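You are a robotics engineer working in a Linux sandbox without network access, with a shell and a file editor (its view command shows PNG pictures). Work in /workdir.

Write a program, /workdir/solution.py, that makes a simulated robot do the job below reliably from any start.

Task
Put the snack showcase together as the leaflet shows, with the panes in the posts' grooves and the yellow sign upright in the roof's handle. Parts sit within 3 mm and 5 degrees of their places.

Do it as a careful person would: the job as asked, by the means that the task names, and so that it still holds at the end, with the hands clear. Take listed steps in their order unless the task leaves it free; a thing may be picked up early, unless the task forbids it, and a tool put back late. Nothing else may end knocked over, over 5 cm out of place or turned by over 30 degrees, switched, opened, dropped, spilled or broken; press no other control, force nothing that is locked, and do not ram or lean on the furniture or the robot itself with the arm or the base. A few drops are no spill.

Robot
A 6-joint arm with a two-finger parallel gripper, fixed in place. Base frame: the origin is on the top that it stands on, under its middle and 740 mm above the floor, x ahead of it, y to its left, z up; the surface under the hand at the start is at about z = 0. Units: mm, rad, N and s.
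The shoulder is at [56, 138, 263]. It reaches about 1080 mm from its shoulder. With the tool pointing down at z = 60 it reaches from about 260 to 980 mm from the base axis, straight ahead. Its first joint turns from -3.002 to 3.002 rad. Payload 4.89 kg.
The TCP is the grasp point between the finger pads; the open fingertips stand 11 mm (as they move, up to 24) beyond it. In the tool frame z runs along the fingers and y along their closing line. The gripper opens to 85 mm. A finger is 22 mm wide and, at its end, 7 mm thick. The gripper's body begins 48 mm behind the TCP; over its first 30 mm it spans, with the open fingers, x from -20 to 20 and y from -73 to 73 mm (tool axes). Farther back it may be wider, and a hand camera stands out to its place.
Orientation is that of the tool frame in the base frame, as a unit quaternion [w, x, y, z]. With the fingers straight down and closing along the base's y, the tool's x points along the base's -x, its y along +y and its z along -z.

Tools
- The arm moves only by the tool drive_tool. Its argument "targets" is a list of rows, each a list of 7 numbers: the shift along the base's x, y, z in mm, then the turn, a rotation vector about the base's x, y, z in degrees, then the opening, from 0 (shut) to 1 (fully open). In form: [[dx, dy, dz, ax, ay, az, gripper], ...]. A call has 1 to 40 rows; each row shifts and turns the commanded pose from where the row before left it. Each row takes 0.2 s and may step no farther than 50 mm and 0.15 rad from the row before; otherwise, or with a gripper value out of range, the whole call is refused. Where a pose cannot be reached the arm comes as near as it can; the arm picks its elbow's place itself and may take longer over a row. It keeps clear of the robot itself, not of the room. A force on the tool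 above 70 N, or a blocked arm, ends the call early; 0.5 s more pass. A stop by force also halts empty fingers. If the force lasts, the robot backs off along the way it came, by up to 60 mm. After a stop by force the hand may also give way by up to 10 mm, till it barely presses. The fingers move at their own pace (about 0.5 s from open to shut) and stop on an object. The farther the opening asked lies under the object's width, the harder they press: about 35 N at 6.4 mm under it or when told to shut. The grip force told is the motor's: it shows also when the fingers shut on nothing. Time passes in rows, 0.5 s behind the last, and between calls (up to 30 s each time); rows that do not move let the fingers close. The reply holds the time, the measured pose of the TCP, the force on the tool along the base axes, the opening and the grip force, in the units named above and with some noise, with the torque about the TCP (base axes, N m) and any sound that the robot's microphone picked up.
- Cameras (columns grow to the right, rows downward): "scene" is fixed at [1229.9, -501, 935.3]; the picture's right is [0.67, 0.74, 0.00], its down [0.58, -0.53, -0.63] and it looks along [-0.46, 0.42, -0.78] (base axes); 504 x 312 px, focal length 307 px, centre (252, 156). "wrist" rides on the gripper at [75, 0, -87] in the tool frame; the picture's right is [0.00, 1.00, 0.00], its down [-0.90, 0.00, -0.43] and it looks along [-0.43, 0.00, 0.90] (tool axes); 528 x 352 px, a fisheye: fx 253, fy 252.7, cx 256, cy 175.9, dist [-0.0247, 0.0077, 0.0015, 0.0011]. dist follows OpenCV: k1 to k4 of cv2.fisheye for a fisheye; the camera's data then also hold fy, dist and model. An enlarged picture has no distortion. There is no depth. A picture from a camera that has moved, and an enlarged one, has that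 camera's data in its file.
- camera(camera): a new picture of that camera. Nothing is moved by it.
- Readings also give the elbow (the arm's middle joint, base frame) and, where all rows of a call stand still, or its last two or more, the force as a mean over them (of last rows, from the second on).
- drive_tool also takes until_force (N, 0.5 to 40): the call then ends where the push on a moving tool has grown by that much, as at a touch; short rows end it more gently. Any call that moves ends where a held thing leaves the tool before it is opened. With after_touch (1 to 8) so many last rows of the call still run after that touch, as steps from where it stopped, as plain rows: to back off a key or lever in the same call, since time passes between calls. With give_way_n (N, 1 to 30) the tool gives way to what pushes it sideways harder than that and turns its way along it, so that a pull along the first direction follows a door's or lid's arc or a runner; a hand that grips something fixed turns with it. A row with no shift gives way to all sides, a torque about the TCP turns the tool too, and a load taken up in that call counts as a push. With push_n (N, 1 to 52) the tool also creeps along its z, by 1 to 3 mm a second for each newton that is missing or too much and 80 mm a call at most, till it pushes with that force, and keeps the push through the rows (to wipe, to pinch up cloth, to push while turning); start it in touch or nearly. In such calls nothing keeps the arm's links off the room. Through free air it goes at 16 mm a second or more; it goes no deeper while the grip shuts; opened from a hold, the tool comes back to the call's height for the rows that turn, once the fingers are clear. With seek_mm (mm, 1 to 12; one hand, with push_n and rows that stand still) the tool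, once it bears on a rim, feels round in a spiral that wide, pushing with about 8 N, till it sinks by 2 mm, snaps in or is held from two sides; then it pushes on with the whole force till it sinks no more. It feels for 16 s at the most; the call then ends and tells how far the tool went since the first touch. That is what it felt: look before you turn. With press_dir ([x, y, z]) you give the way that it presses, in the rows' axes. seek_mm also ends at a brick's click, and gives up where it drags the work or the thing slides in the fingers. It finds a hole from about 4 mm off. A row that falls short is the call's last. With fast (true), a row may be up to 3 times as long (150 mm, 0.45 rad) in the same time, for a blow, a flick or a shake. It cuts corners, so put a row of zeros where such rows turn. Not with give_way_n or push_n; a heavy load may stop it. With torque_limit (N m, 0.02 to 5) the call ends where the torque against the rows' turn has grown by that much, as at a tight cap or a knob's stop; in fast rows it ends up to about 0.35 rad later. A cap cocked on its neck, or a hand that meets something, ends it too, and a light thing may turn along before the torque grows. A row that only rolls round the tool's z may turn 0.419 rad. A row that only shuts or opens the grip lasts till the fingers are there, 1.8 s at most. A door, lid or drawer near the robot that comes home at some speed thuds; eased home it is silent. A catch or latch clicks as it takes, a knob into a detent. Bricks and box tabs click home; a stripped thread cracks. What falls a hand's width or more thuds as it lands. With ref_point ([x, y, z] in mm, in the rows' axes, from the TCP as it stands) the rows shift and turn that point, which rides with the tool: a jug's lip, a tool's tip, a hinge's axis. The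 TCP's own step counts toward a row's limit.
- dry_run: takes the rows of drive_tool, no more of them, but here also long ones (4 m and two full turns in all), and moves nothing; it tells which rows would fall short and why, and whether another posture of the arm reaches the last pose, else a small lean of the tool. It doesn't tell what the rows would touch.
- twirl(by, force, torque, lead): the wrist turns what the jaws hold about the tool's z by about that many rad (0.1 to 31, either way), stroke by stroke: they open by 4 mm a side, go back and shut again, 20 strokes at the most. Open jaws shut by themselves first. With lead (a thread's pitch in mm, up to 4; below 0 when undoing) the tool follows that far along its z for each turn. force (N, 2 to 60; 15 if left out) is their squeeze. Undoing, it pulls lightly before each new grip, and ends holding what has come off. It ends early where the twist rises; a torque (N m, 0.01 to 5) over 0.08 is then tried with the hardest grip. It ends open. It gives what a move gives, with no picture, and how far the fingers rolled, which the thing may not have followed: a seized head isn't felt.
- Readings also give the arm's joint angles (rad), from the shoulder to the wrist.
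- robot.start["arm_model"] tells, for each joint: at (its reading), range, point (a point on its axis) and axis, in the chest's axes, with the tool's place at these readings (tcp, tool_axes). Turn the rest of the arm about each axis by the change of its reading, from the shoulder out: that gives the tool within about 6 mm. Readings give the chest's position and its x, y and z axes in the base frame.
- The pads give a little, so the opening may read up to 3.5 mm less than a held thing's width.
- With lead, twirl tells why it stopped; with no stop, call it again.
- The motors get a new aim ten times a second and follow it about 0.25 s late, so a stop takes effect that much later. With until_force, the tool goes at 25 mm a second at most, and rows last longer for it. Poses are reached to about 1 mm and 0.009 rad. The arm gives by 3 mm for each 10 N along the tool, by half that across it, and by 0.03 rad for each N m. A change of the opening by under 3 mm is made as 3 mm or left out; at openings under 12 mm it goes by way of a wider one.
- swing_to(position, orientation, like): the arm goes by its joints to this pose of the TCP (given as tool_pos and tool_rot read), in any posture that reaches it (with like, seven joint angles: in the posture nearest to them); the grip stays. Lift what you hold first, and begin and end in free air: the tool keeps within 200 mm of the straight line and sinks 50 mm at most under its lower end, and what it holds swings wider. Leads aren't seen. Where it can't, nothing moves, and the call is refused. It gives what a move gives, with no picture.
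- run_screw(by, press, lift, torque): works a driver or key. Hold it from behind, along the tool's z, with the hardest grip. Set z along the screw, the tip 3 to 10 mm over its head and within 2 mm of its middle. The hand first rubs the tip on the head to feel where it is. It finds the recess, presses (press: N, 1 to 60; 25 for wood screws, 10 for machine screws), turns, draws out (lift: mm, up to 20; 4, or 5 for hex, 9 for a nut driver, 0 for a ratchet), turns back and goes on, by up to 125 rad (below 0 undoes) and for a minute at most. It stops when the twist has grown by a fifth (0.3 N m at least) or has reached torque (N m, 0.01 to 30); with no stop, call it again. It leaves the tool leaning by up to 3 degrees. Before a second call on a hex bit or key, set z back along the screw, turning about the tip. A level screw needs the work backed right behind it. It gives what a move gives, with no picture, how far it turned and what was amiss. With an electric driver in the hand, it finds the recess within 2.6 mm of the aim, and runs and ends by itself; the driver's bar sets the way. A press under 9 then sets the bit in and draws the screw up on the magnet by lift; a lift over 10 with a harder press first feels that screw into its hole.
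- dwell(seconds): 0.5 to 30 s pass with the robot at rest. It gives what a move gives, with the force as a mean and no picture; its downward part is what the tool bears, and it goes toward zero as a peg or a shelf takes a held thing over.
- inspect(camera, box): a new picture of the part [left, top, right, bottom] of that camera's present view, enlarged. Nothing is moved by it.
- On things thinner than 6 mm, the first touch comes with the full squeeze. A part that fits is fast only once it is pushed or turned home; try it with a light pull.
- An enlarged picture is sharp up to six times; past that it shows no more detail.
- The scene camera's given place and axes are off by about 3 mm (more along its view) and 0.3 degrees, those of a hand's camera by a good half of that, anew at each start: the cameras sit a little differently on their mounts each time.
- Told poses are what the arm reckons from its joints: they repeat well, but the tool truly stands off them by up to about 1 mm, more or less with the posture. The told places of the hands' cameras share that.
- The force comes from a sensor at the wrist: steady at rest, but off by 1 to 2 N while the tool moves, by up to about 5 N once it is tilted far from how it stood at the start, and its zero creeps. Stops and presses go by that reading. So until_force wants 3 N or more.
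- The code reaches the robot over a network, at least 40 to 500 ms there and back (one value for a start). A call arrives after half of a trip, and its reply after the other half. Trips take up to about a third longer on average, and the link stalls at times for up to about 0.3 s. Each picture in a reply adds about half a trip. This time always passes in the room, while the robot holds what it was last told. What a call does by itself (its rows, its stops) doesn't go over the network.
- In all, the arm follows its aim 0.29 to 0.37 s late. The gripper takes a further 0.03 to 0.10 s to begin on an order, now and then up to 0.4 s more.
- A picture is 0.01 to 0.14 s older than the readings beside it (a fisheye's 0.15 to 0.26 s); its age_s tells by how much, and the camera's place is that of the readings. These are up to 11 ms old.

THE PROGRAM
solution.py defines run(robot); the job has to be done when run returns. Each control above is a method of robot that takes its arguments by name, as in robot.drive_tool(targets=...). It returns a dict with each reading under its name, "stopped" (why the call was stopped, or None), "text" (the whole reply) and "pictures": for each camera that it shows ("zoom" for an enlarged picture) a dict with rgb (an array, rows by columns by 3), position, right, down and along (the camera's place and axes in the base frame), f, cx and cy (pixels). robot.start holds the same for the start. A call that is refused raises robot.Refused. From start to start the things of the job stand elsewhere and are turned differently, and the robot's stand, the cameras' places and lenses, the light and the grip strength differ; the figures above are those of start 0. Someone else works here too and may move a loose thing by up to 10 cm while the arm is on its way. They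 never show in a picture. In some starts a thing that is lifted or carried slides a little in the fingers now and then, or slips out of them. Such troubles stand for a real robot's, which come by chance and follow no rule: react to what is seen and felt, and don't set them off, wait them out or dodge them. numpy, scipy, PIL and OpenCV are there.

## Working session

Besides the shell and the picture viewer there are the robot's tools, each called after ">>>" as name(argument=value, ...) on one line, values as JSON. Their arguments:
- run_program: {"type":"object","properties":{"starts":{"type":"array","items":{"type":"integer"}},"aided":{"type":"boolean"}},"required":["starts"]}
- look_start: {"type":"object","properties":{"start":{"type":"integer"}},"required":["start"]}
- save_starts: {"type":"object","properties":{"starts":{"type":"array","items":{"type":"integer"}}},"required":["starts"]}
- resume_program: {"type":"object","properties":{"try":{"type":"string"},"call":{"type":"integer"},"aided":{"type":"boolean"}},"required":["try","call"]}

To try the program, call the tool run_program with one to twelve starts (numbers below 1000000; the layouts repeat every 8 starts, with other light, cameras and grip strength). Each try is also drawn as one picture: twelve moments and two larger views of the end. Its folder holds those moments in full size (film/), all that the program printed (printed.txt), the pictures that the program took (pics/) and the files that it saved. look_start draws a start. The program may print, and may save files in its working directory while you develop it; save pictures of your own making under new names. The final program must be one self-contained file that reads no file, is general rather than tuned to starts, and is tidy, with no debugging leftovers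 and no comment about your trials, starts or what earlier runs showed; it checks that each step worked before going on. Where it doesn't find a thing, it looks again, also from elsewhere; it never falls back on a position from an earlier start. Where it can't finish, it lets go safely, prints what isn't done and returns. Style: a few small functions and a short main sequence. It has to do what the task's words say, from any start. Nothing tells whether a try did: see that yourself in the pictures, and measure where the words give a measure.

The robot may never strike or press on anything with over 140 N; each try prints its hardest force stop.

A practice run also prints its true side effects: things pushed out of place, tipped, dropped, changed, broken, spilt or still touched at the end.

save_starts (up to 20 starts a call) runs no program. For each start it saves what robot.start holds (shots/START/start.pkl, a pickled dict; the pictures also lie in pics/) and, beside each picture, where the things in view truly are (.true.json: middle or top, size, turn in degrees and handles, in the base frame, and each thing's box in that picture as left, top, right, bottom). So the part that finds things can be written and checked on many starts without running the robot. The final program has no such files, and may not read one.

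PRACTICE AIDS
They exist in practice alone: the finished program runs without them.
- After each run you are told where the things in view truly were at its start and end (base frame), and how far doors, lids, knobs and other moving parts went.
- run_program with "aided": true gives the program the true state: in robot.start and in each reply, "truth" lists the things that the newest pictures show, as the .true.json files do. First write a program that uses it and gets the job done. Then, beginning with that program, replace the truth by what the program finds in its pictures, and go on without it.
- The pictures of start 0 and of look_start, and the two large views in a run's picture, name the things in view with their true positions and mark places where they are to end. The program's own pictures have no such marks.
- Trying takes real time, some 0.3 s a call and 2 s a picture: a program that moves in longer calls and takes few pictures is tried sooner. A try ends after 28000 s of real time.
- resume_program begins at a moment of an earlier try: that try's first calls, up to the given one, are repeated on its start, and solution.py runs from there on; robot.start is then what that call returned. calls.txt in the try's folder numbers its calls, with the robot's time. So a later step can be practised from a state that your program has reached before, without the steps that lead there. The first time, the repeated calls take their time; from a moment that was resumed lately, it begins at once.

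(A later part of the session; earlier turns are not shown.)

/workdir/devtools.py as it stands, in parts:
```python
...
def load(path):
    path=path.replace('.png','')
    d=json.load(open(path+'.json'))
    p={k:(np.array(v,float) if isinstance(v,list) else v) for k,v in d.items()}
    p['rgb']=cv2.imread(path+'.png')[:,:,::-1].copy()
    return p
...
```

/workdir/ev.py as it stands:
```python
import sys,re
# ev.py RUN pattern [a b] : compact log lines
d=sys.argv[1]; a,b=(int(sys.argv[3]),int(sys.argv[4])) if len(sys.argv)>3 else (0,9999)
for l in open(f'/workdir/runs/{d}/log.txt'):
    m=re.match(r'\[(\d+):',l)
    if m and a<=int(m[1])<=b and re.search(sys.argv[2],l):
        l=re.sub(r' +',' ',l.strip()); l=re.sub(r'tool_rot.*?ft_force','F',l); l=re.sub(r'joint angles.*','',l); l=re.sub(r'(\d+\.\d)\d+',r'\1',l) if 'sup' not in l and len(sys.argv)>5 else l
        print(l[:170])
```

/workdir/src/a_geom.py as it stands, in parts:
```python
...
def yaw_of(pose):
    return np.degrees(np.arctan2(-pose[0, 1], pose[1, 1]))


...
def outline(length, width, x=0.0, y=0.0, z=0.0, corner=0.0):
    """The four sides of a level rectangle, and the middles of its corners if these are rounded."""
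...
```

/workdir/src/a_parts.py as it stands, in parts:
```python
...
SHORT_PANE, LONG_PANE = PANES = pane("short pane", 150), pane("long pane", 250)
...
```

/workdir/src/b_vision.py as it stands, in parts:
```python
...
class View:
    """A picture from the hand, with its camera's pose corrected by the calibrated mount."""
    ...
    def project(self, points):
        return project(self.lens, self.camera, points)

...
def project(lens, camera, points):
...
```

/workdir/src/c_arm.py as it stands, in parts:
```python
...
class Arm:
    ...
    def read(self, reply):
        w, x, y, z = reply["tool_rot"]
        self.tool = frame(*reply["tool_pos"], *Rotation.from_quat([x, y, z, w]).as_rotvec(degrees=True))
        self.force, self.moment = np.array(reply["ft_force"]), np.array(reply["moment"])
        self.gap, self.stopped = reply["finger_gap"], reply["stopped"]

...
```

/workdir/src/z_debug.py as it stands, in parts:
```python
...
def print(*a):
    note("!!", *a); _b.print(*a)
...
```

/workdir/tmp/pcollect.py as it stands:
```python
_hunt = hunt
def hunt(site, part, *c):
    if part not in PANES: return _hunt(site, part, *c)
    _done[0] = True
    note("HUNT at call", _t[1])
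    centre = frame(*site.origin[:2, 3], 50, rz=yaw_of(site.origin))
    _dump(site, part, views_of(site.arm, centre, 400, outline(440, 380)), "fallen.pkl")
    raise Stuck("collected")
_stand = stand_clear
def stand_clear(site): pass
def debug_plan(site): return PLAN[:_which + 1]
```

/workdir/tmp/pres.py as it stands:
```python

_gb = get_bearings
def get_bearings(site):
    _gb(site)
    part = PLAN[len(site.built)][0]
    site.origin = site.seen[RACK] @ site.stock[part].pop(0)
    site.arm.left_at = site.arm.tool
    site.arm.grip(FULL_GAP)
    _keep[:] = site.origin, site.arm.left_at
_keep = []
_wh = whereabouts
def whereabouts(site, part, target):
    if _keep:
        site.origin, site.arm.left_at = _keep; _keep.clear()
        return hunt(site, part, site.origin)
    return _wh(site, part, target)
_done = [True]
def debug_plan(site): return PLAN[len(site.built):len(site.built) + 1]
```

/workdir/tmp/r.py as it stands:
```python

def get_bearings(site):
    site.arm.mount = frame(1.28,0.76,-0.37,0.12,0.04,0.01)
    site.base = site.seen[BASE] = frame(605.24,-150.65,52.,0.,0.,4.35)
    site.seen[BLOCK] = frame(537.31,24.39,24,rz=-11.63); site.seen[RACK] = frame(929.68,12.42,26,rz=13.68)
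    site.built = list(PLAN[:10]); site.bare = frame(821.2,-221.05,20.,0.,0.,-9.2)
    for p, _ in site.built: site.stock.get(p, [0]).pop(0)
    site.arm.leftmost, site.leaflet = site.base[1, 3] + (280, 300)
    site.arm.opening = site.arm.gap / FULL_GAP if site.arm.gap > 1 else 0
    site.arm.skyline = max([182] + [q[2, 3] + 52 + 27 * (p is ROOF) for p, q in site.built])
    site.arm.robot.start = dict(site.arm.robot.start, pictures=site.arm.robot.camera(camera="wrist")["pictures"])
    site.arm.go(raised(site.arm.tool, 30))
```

>>> resume_program(try="032_start86", call=339, aided=true)

```text
start 86: the program ran to its end; ended at 669 s after 13 calls; force stops 0; side effects: none; picture: runs/034_start86/film.png
truly, at the start (base frame, mm): showcase base middle [604.0, -165.0, 29.0], turned 4.0 degrees; water pan middle [295.0, -12.0, 14.0], turned 19.0 degrees; snack tray middle [819.0, -289.0, 10.0], turned 6.0 degrees; snack tray middle [927.0, -295.0, 10.0], turned -6.0 degrees; snack tray middle [1055.0, -252.0, 10.0], turned -13.0 degrees; corner post middle [446.0, -16.0, 84.0], turned 7.0 degrees; corner post middle [506.0, -9.0, 84.0], turned 7.0 degrees; corner post middle [565.0, -2.0, 84.0], turned 7.0 degrees; corner post middle [625.0, 5.0, 84.0], turned 7.0 degrees; short pane middle [860.0, -37.0, 70.0], turned -25.0 degrees; short pane middle [874.0, -7.0, 70.0], turned -25.0 degrees; long pane middle [888.0, 23.0, 70.0], turned -25.0 degrees; long pane middle [901.0, 53.0, 70.0], turned -25.0 degrees; showcase roof middle [283.0, -220.0, 20.0], turned 0.0 degrees; snack sign middle [846.0, -69.0, 36.0], turned -25.0 degrees; post block middle [535.0, -5.0, 12.0], turned 7.0 degrees
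truly, at the end (base frame, mm): showcase base middle [604.0, -165.0, 29.0], turned 4.0 degrees; snack tray middle [605.0, -166.0, 62.0], turned 4.0 degrees; snack tray middle [526.0, -171.0, 62.0], turned 4.0 degrees; snack tray middle [683.0, -159.0, 62.0], turned 4.0 degrees; corner post middle [469.0, -95.0, 102.0], turned 4.0 degrees; corner post middle [728.0, -76.0, 102.0], turned 4.0 degrees; corner post middle [480.0, -254.0, 102.0], turned 4.0 degrees; corner post middle [740.0, -235.0, 102.0], turned 4.0 degrees; short pane middle [862.0, -20.0, 82.0], turned -25.0 degrees; short pane middle [875.0, -6.0, 69.0], turned -24.0 degrees; long pane middle [888.0, 23.0, 70.0], turned -24.0 degrees; long pane middle [901.0, 53.0, 70.0], turned -24.0 degrees; showcase roof middle [283.0, -220.0, 20.0], turned 0.0 degrees; snack sign middle [846.0, -69.0, 36.0], turned -24.0 degrees; pane stand middle [873.0, -9.0, 13.0], turned -24.0 degrees
collected; not done: short pane, short pane, long pane, long pane, roof, sign
```

```bash
cd /workdir; python3 res.py 029_start69 10; cat tmp/pdrop.py tmp/pcollect.py tmp/r.py tmp/pres.py > tmp/x3.py; ./build.sh dev tmp/x3.py
```

```text
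(no output)
```

>>> resume_program(try="029_start69", call=363, aided=true)

```text
start 69: the program ran to its end; ended at 640 s after 13 calls; force stops 0; side effects: none; picture: runs/035_start69/film.png
truly, at the start (base frame, mm): showcase base middle [605.0, -151.0, 29.0], turned 4.0 degrees; water pan middle [283.0, -17.0, 14.0], turned 0.0 degrees; snack tray middle [822.0, -222.0, 10.0], turned -9.0 degrees; snack tray middle [926.0, -222.0, 10.0], turned 1.0 degrees; snack tray middle [1054.0, -192.0, 10.0], turned -1.0 degrees; corner post middle [450.0, 43.0, 84.0], turned -12.0 degrees; corner post middle [508.0, 30.0, 84.0], turned -12.0 degrees; corner post middle [567.0, 18.0, 84.0], turned -12.0 degrees; corner post middle [626.0, 6.0, 84.0], turned -12.0 degrees; short pane middle [937.0, -17.0, 70.0], turned 14.0 degrees; short pane middle [929.0, 15.0, 70.0], turned 14.0 degrees; long pane middle [921.0, 47.0, 70.0], turned 14.0 degrees; long pane middle [914.0, 79.0, 70.0], turned 14.0 degrees; showcase roof middle [243.0, -205.0, 20.0], turned 4.0 degrees; snack sign middle [945.0, -51.0, 36.0], turned 14.0 degrees; post block middle [538.0, 24.0, 12.0], turned -12.0 degrees
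truly, at the end (base frame, mm): showcase base middle [605.0, -151.0, 29.0], turned 4.0 degrees; snack tray middle [606.0, -150.0, 62.0], turned 4.0 degrees; snack tray middle [528.0, -156.0, 62.0], turned 4.0 degrees; snack tray middle [685.0, -145.0, 62.0], turned 4.0 degrees; corner post middle [470.0, -81.0, 102.0], turned 4.0 degrees; corner post middle [729.0, -62.0, 102.0], turned 4.0 degrees; corner post middle [481.0, -240.0, 102.0], turned 4.0 degrees; corner post middle [741.0, -221.0, 102.0], turned 4.0 degrees; short pane middle [476.0, -160.0, 116.0], turned 94.0 degrees; short pane middle [735.0, -141.0, 116.0], turned 94.0 degrees; long pane middle [869.0, -87.0, 48.0], turned 0.0 degrees; long pane middle [914.0, 79.0, 70.0], turned 14.0 degrees; showcase roof middle [243.0, -205.0, 20.0], turned 4.0 degrees; snack sign middle [982.0, -44.0, 36.0], turned 14.0 degrees; pane stand middle [930.0, 13.0, 13.0], turned 14.0 degrees
collected; not done: long pane, long pane, roof, sign
```

```bash
cd /workdir; python3 res.py 031_start77 10; cat tmp/pdrop.py tmp/pcollect.py tmp/r.py tmp/pres.py > tmp/x3.py; ./build.sh dev tmp/x3.py
```

```text
(no output)
```

>>> resume_program(try="031_start77", call=374, aided=true)

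```text
start 77: the program ran to its end; ended at 689 s after 13 calls; force stops 0; side effects: none; picture: runs/036_start77/film.png
truly, at the start (base frame, mm): showcase base middle [605.0, -151.0, 29.0], turned 4.0 degrees; water pan middle [283.0, -17.0, 14.0], turned 0.0 degrees; snack tray middle [822.0, -222.0, 10.0], turned -9.0 degrees; snack tray middle [926.0, -222.0, 10.0], turned 1.0 degrees; snack tray middle [1054.0, -192.0, 10.0], turned -1.0 degrees; corner post middle [450.0, 43.0, 84.0], turned -12.0 degrees; corner post middle [508.0, 30.0, 84.0], turned -12.0 degrees; corner post middle [567.0, 18.0, 84.0], turned -12.0 degrees; corner post middle [626.0, 6.0, 84.0], turned -12.0 degrees; short pane middle [937.0, -17.0, 70.0], turned 14.0 degrees; short pane middle [929.0, 15.0, 70.0], turned 14.0 degrees; long pane middle [921.0, 47.0, 70.0], turned 14.0 degrees; long pane middle [914.0, 79.0, 70.0], turned 14.0 degrees; showcase roof middle [243.0, -205.0, 20.0], turned 4.0 degrees; snack sign middle [945.0, -51.0, 36.0], turned 14.0 degrees; leaflet middle [326.0, 229.0, 133.0], turned 8.0 degrees
truly, at the end (base frame, mm): showcase base middle [605.0, -151.0, 29.0], turned 4.0 degrees; snack tray middle [606.0, -151.0, 62.0], turned 4.0 degrees; snack tray middle [528.0, -157.0, 62.0], turned 4.0 degrees; snack tray middle [685.0, -145.0, 62.0], turned 4.0 degrees; corner post middle [470.0, -81.0, 102.0], turned 4.0 degrees; corner post middle [729.0, -62.0, 102.0], turned 4.0 degrees; corner post middle [482.0, -241.0, 102.0], turned 4.0 degrees; corner post middle [741.0, -221.0, 102.0], turned 4.0 degrees; short pane middle [476.0, -161.0, 116.0], turned 95.0 degrees; short pane middle [734.0, -141.0, 116.0], turned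 94.0 degrees; long pane middle [1033.0, 35.0, 22.0], turned 13.0 degrees; long pane middle [914.0, 79.0, 70.0], turned 14.0 degrees; showcase roof middle [243.0, -205.0, 20.0], turned 4.0 degrees; snack sign middle [936.0, -56.0, 36.0], turned 14.0 degrees; pane stand middle [930.0, 13.0, 13.0], turned 14.0 degrees
collected; not done: long pane, long pane, roof, sign
```

```bash
cd /workdir; mkdir -p tmp/fall; for s in 1 4 6 9 10; do cp runs/033_start$s/fallen.pkl tmp/fall/i$s.pkl; done; cp runs/034_start86/fallen.pkl tmp/fall/r86.pkl; cp runs/035_start69/fallen.pkl tmp/fall/r69.pkl; cp runs/036_start77/fallen.pkl tmp/fall/r77.pkl
cat > tmp/g.py <<'E'
exec(open('dev.py').read())
import pickle
rows=[]
for n in ('r69','r86','i10'):
    d=pickle.load(open(f'tmp/fall/{n}.pkl','rb')); row=[]
    for lens,gap in d['views']:
        v=View(lens,d['mount'],gap)
        r,g,b=np.moveaxis(2*np.log(cv2.GaussianBlur(v.image,(0,0),0.8)),-1,0)
        u,w=r-g,b-g
        table=(w-u)>np.percentile(w-u,60)
        u,w=u-np.median(u[table]),w-np.median(w[table])
        L=-np.log(np.hypot(u-0.06,w+0.34)+0.08)
        row.append(np.clip(L*110-40,0,255).astype(np.uint8))
    rows.append(np.hstack(row))
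cv2.imwrite('tmp/m.png',np.vstack(rows))
E
python3 tmp/g.py
```

```text
(no output)
```

View /workdir/tmp/m.png

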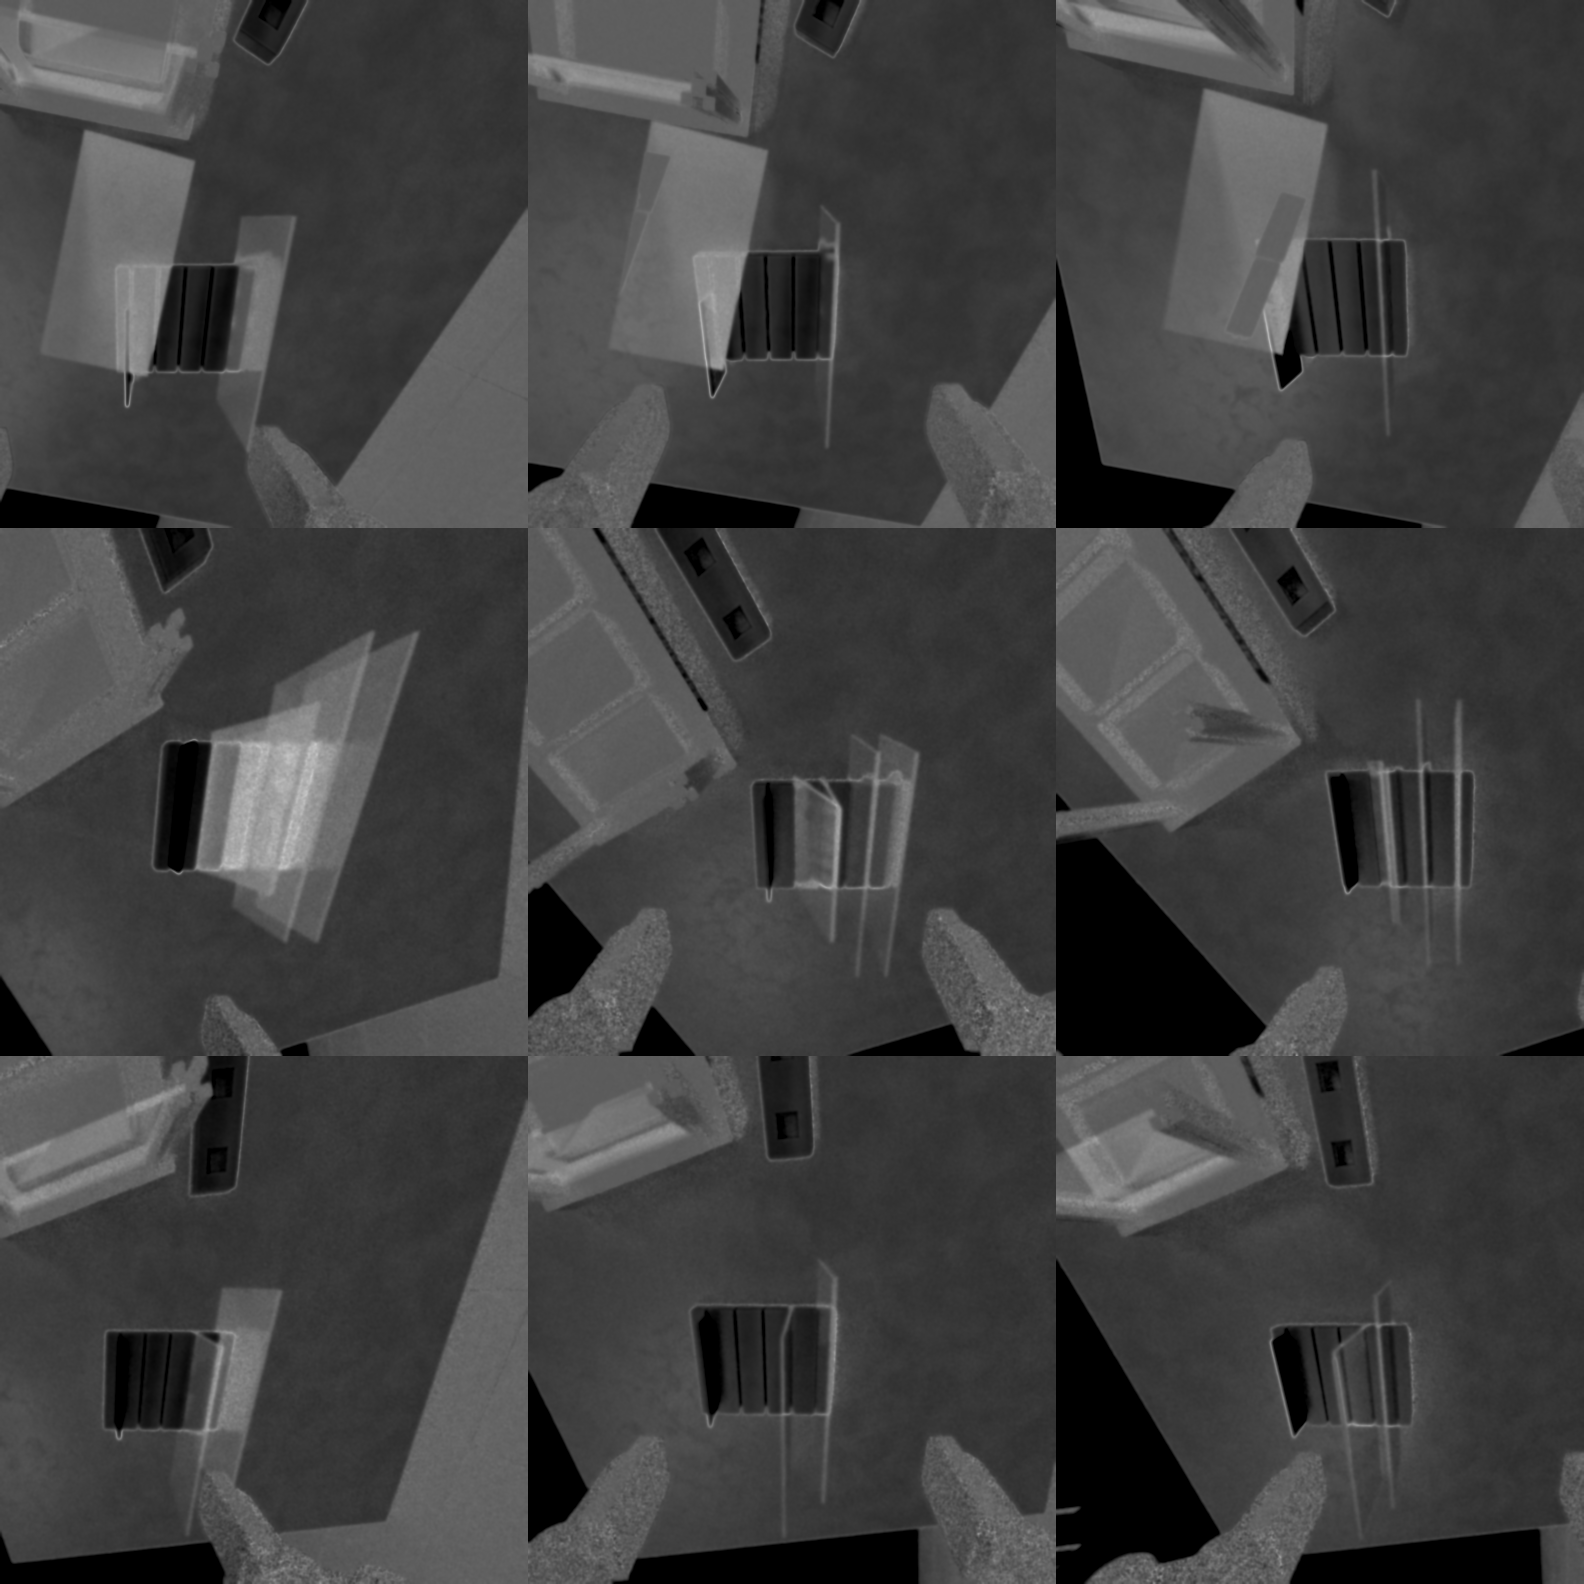

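```bash
cd /workdir; cat > tmp/g2.py <<'E'
exec(open('dev.py').read())
import pickle
from multiprocessing import Pool
def glass(view):
    r, g, b = np.moveaxis(2 * np.log(cv2.GaussianBlur(view.image, (0, 0), 0.8)), -1, 0)
    table = b - r > np.percentile(b - r, 60)
    red, blue = (c - g - np.median((c - g)[table]) for c in (r, b))
    return -np.log(np.hypot(red - 0.06, blue + 0.34) + 0.08)
def at(image, pixels):
    column, row = np.moveaxis((pixels + 0.5).clip(0, np.array(image.shape[::-1]) - 1).astype(int), -1, 0)
    return image[row, column]
def costs(sights, rim, guesses, reach):
    turns = Rotation.from_euler("ZYX", guesses[:, 3:], degrees=True).as_matrix()
    points, total = (rim.reshape(-1, 3) @ turns.transpose(0, 2, 1) + guesses[:, None, :3]).reshape(-1, *rim.shape), 0
    for view, L in sights:
        pixels = view.project(points)
        across = (pixels[:, :, -1:] - pixels[:, :, :1])[..., ::-1] * (1, -1)
        across *= np.sign(np.sum(across * (pixels.mean((1, 2), keepdims=True) - pixels[:, :, :1]), -1, keepdims=True))
        across *= reach / (np.linalg.norm(across, axis=-1, keepdims=True) + 1e-9)
        total = total - (at(L, pixels + across) - at(L, pixels - across)).clip(-CAP, CAP).mean((1, 2)) / CAP / len(sights)
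    return total
CAP=0.2
def face_of(L): return outline(L,127)[..., [0,2,1]]
def job(n):
    d=pickle.load(open(f'tmp/fall/{n}.pkl','rb')); t0=time.time()
    part=LONG_PANE if 'long' in d['part'] else SHORT_PANE
    views=[View(l,d['mount'],g) for l,g in d['views']]; sights=[(v,glass(v)) for v in views]
    edges=face_of(part.size[0]); rim=np.linspace(*edges.transpose(1,0,2),11,axis=1)[:,1::2]
    dice=np.random.default_rng(0); o=d['origin']
    g=dice.uniform(-1,1,(120000,6))*(150,150,45,25,20,90)+(*o[:2,3],47,yaw_of(o),0,0)
    g[::2]=dice.uniform(-1,1,(60000,6))*(60,60,12,3,8,20)+(*o[:2,3],80,yaw_of(o),0,0)
    g=g[np.argsort(costs(sights,rim,g,12))[:400]]
    for spread in np.geomspace(8,0.3,14):
        nudges=dice.normal(0,spread,(30,*g.shape))*(dice.random((30,*g.shape))<0.5)
        tries=np.vstack([g[None],g+nudges])
        c=costs(sights,rim,tries.reshape(-1,6),1.5+spread).reshape(len(tries),-1)
        g,c=tries[c.argmin(0),np.arange(len(g))],c.min(0)
    out=f"== {n} {time.time()-t0:.1f}s truth "+str([(t['centre'],t['yaw'],t.get('tilt')) for t in d['truth'] if t['name']==d['part'] and t['centre'][0]>800]); kept=[]
    for k in np.argsort(c):
        if len(kept)<4 and all(np.linalg.norm(g[k,:3]-q[:3])>8 for q in kept): kept.append(g[k]); out+=f"\n  {g[k].round(1)} {c[k]:.2f}"
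    return out
if __name__=='__main__':
    with Pool(4) as p: print('\n'.join(p.map(job,[f[9:-4] for f in sorted(glob.glob('tmp/fall/*.pkl'))])))
E
nproc; python3 tmp/g2.py
```

```text
2
== i1 9.2s truth [([889.0, 23.0, 69.0], -3.0, 4)]
  [889.2  19.8  76.3  -3.1  -1.5   1. ] -0.60
  [887.9  20.   84.4  -3.2   0.4   2.9] -0.56
  [820.1  22.   76.7  -2.5   4.8   0.2] -0.51
  [898.3  17.4  83.4  -2.4   1.9   1.1] -0.51
== i10 9.0s truth [([1019.0, -2.0, 69.0], -9.0, 4), ([973.0, 44.0, 70.0], -9.0, 2)]
  [972.   42.8  88.8  -9.5  -0.   -4.2] -0.53
  [975.3  55.3  75.4  -8.7   1.2  10. ] -0.53
  [1121.7  -51.4   65.2   -7.6    6.7   85.6] -0.52
  [972.   42.3  80.8  -9.1   0.6  -4.6] -0.50
== i4 9.3s truth [([913.0, -48.0, 70.0], -18.0, 2), ([927.0, -16.0, 70.0], -18.0, 0)]
  [899.4  63.9  74.7 -19.5   1.1  -4.6] -0.67
  [924.8 -14.4  93.1 -19.7   1.1  -1.1] -0.66
  [902.3  66.9  19.6 -20.4  -0.2  -2.7] -0.59
  [939.5  18.   82.6 -16.6  13.7  -1.6] -0.57
== i6 8.9s truth [([933.0, -42.0, 28.0], -26.0, 90), ([901.0, 51.0, 69.0], -25.0, 4)]
  [932.8 -40.3  36.7 -26.    1.4 -90.5] -0.95
  [934.6 -40.7  28.9 -26.8  -0.1  88.7] -0.87
  [933.  -41.4  20.5 -25.1  -4.4  81.8] -0.65
  [946.1 -47.   33.6 -25.7   8.  -91.4] -0.61
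== i9 9.4s truth [([896.0, -77.0, 70.0], -3.0, 3), ([892.0, -41.0, 70.0], -3.0, 0)]
  [892.8 -39.2  73.7  -3.4  -1.7   2.5] -0.76
  [894.4 -37.7  64.2  -3.2  -0.1  -0.5] -0.74
  [895.4 -24.2  73.8  -3.   -0.6 -15.1] -0.70
  [890.1 -79.5  75.3  -3.5  -1.9   1.7] -0.67
== r69 9.5s truth [([869.0, -87.0, 48.0], 0.0, 90), ([914.0, 79.0, 70.0], 14.0, 2)]
  [871.6 -86.3  45.6  -0.1 -18.8  89.5] -0.90
  [867.6 -84.   52.2  -0.  -21.6  92.7] -0.89
  [877.2 -87.8  39.6  -0.7 -10.8 -86.9] -0.69
  [912.4  78.8  77.7  13.7   0.7  -4. ] -0.62
== r77 9.3s truth [([1033.0, 35.0, 22.0], 13.0, 90), ([914.0, 79.0, 70.0], 14.0, 2)]
  [1032.2   34.4   20.7   12.4    9.    92.5] -1.00
  [1028.6   33.8   28.6   13.5    9.9  -85.9] -1.00
  [1037.6   34.9   14.3   12.4    8.7  -87.1] -0.94
  [1026.3   32.4   36.6   13.3   11.6   93.2] -0.94
== r86 9.2s truth [([862.0, -20.0, 82.0], -25.0, 18), ([875.0, -6.0, 69.0], -24.0, 4)]
  [862.  -18.5  80.4 -24.3   1.  -19.6] -0.82
  [861.3 -18.8  91.4 -24.1   0.2 -18.8] -0.77
  [861.7 -19.7  71.3 -24.    0.4 -19.3] -0.76
  [867.1 -19.9  64.3 -24.6  -1.4 -18.4] -0.74
```

```bash
cd /workdir; cp -r src tmp/src_032; for s in 4 5 11; do grep -A1 "met something" runs/033_start$s/log.txt | grep " at " | head -3 | cut -c1-110; done; for s in 84 88; do python3 ev.py 032_start$s "touch|square|regrip|lower short|missed"; done
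```

```text
[334:614]    at [918.4 -41.2 122. ] gap 16.0 F [ 0.8 -0.6  1.4] stopped in row 11: the force on the tool chang
[395:662]    at [927.5 -14.2 153.3] gap 15.6 F [-0.2 -0.5  1.5] stopped in row 6: the force on the tool change
[421:701]    at [898.5 -20.9 153.5] gap 16.1 F [ 0.2 -0.1  3.1] stopped in row 5: the force on the tool change
[447:738]    at [927.2 -12.8 153.4] gap 16.1 F [ 0.5 -0.7  2.1] stopped in row 5: the force on the tool change
[343:660]    at [938.9  30.  153. ] gap 15.7 F [-0.2 -0.6 -0.2] stopped in row 6: the force on the tool change
[371:709]    at [912.4  45.2 153. ] gap 16.0 F [ 0.7 -0.3  0.3] stopped in row 5: the force on the tool change
[397:754]    at [938.9  30.5 153.2] gap 16.4 F [-0.4  0.2 -0.6] stopped in row 6: the force on the tool change
[334:546] rock touch [ 28.41 -0.29 134.65 -0.15 10.73 -0.02]
[334:546] !! short pane: it has missed a groove
[340:564] square [ -8.67 0.19 -28.68 -0.05 -0.5 -0.34] [ 0.1 -1. 0.6] [ 0.24 -0.2 0.08] [ 916.72 -261.49 127. 0. 0. 0. ]
[343:569] regrip [-0.41 -0.51 -0.46 -0.11 -0.16 0.02] [-0.4 -0.5 -0.6] 4.0
[351:595] lower short pane True [ 2.94 0.19 6.05 -0.2 0.28 0.15] [-0.2 -2.9 -1.3] [-0.29 -0.01 -0.02]
[379:650] lower short pane True [ 0.01 0.34 -0.16 0.25 0.07 -0.12] [-0.2 0.7 0.9] [ 0.02 -0.05 0.02]
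[335:540] side touch -12.23 [ 0.9 0.3 -0.1]
[336:542] rock touch [ 19.21 -0.72 139. 0.12 13.32 -0.05]
[336:542] !! short pane: it has missed a groove
[342:559] square [ -7.44 -1.11 -26.91 -0.11 -0.16 0.01] [0.3 0.8 0.7] [-0.1 -0.02 0. ] [ 931.89 -202.99 127. 0. 0. 0. ]
[345:564] regrip [-0.32 -0.31 -0.35 0.33 0.2 -0.16] [0.5 0.1 0.7] 4.0
[354:592] lower short pane True [ 2.55 -0.76 3.42 0.19 0.8 0.02] [ 0. -4.2 1.6] [-0.55 0.07 0.01]
[384:652] lower short pane True [-0.58 -0.1 -0.09 -0.05 -0.07 0.15] [0.4 0.3 1.6] [-0.11 0.1 0.02]
```

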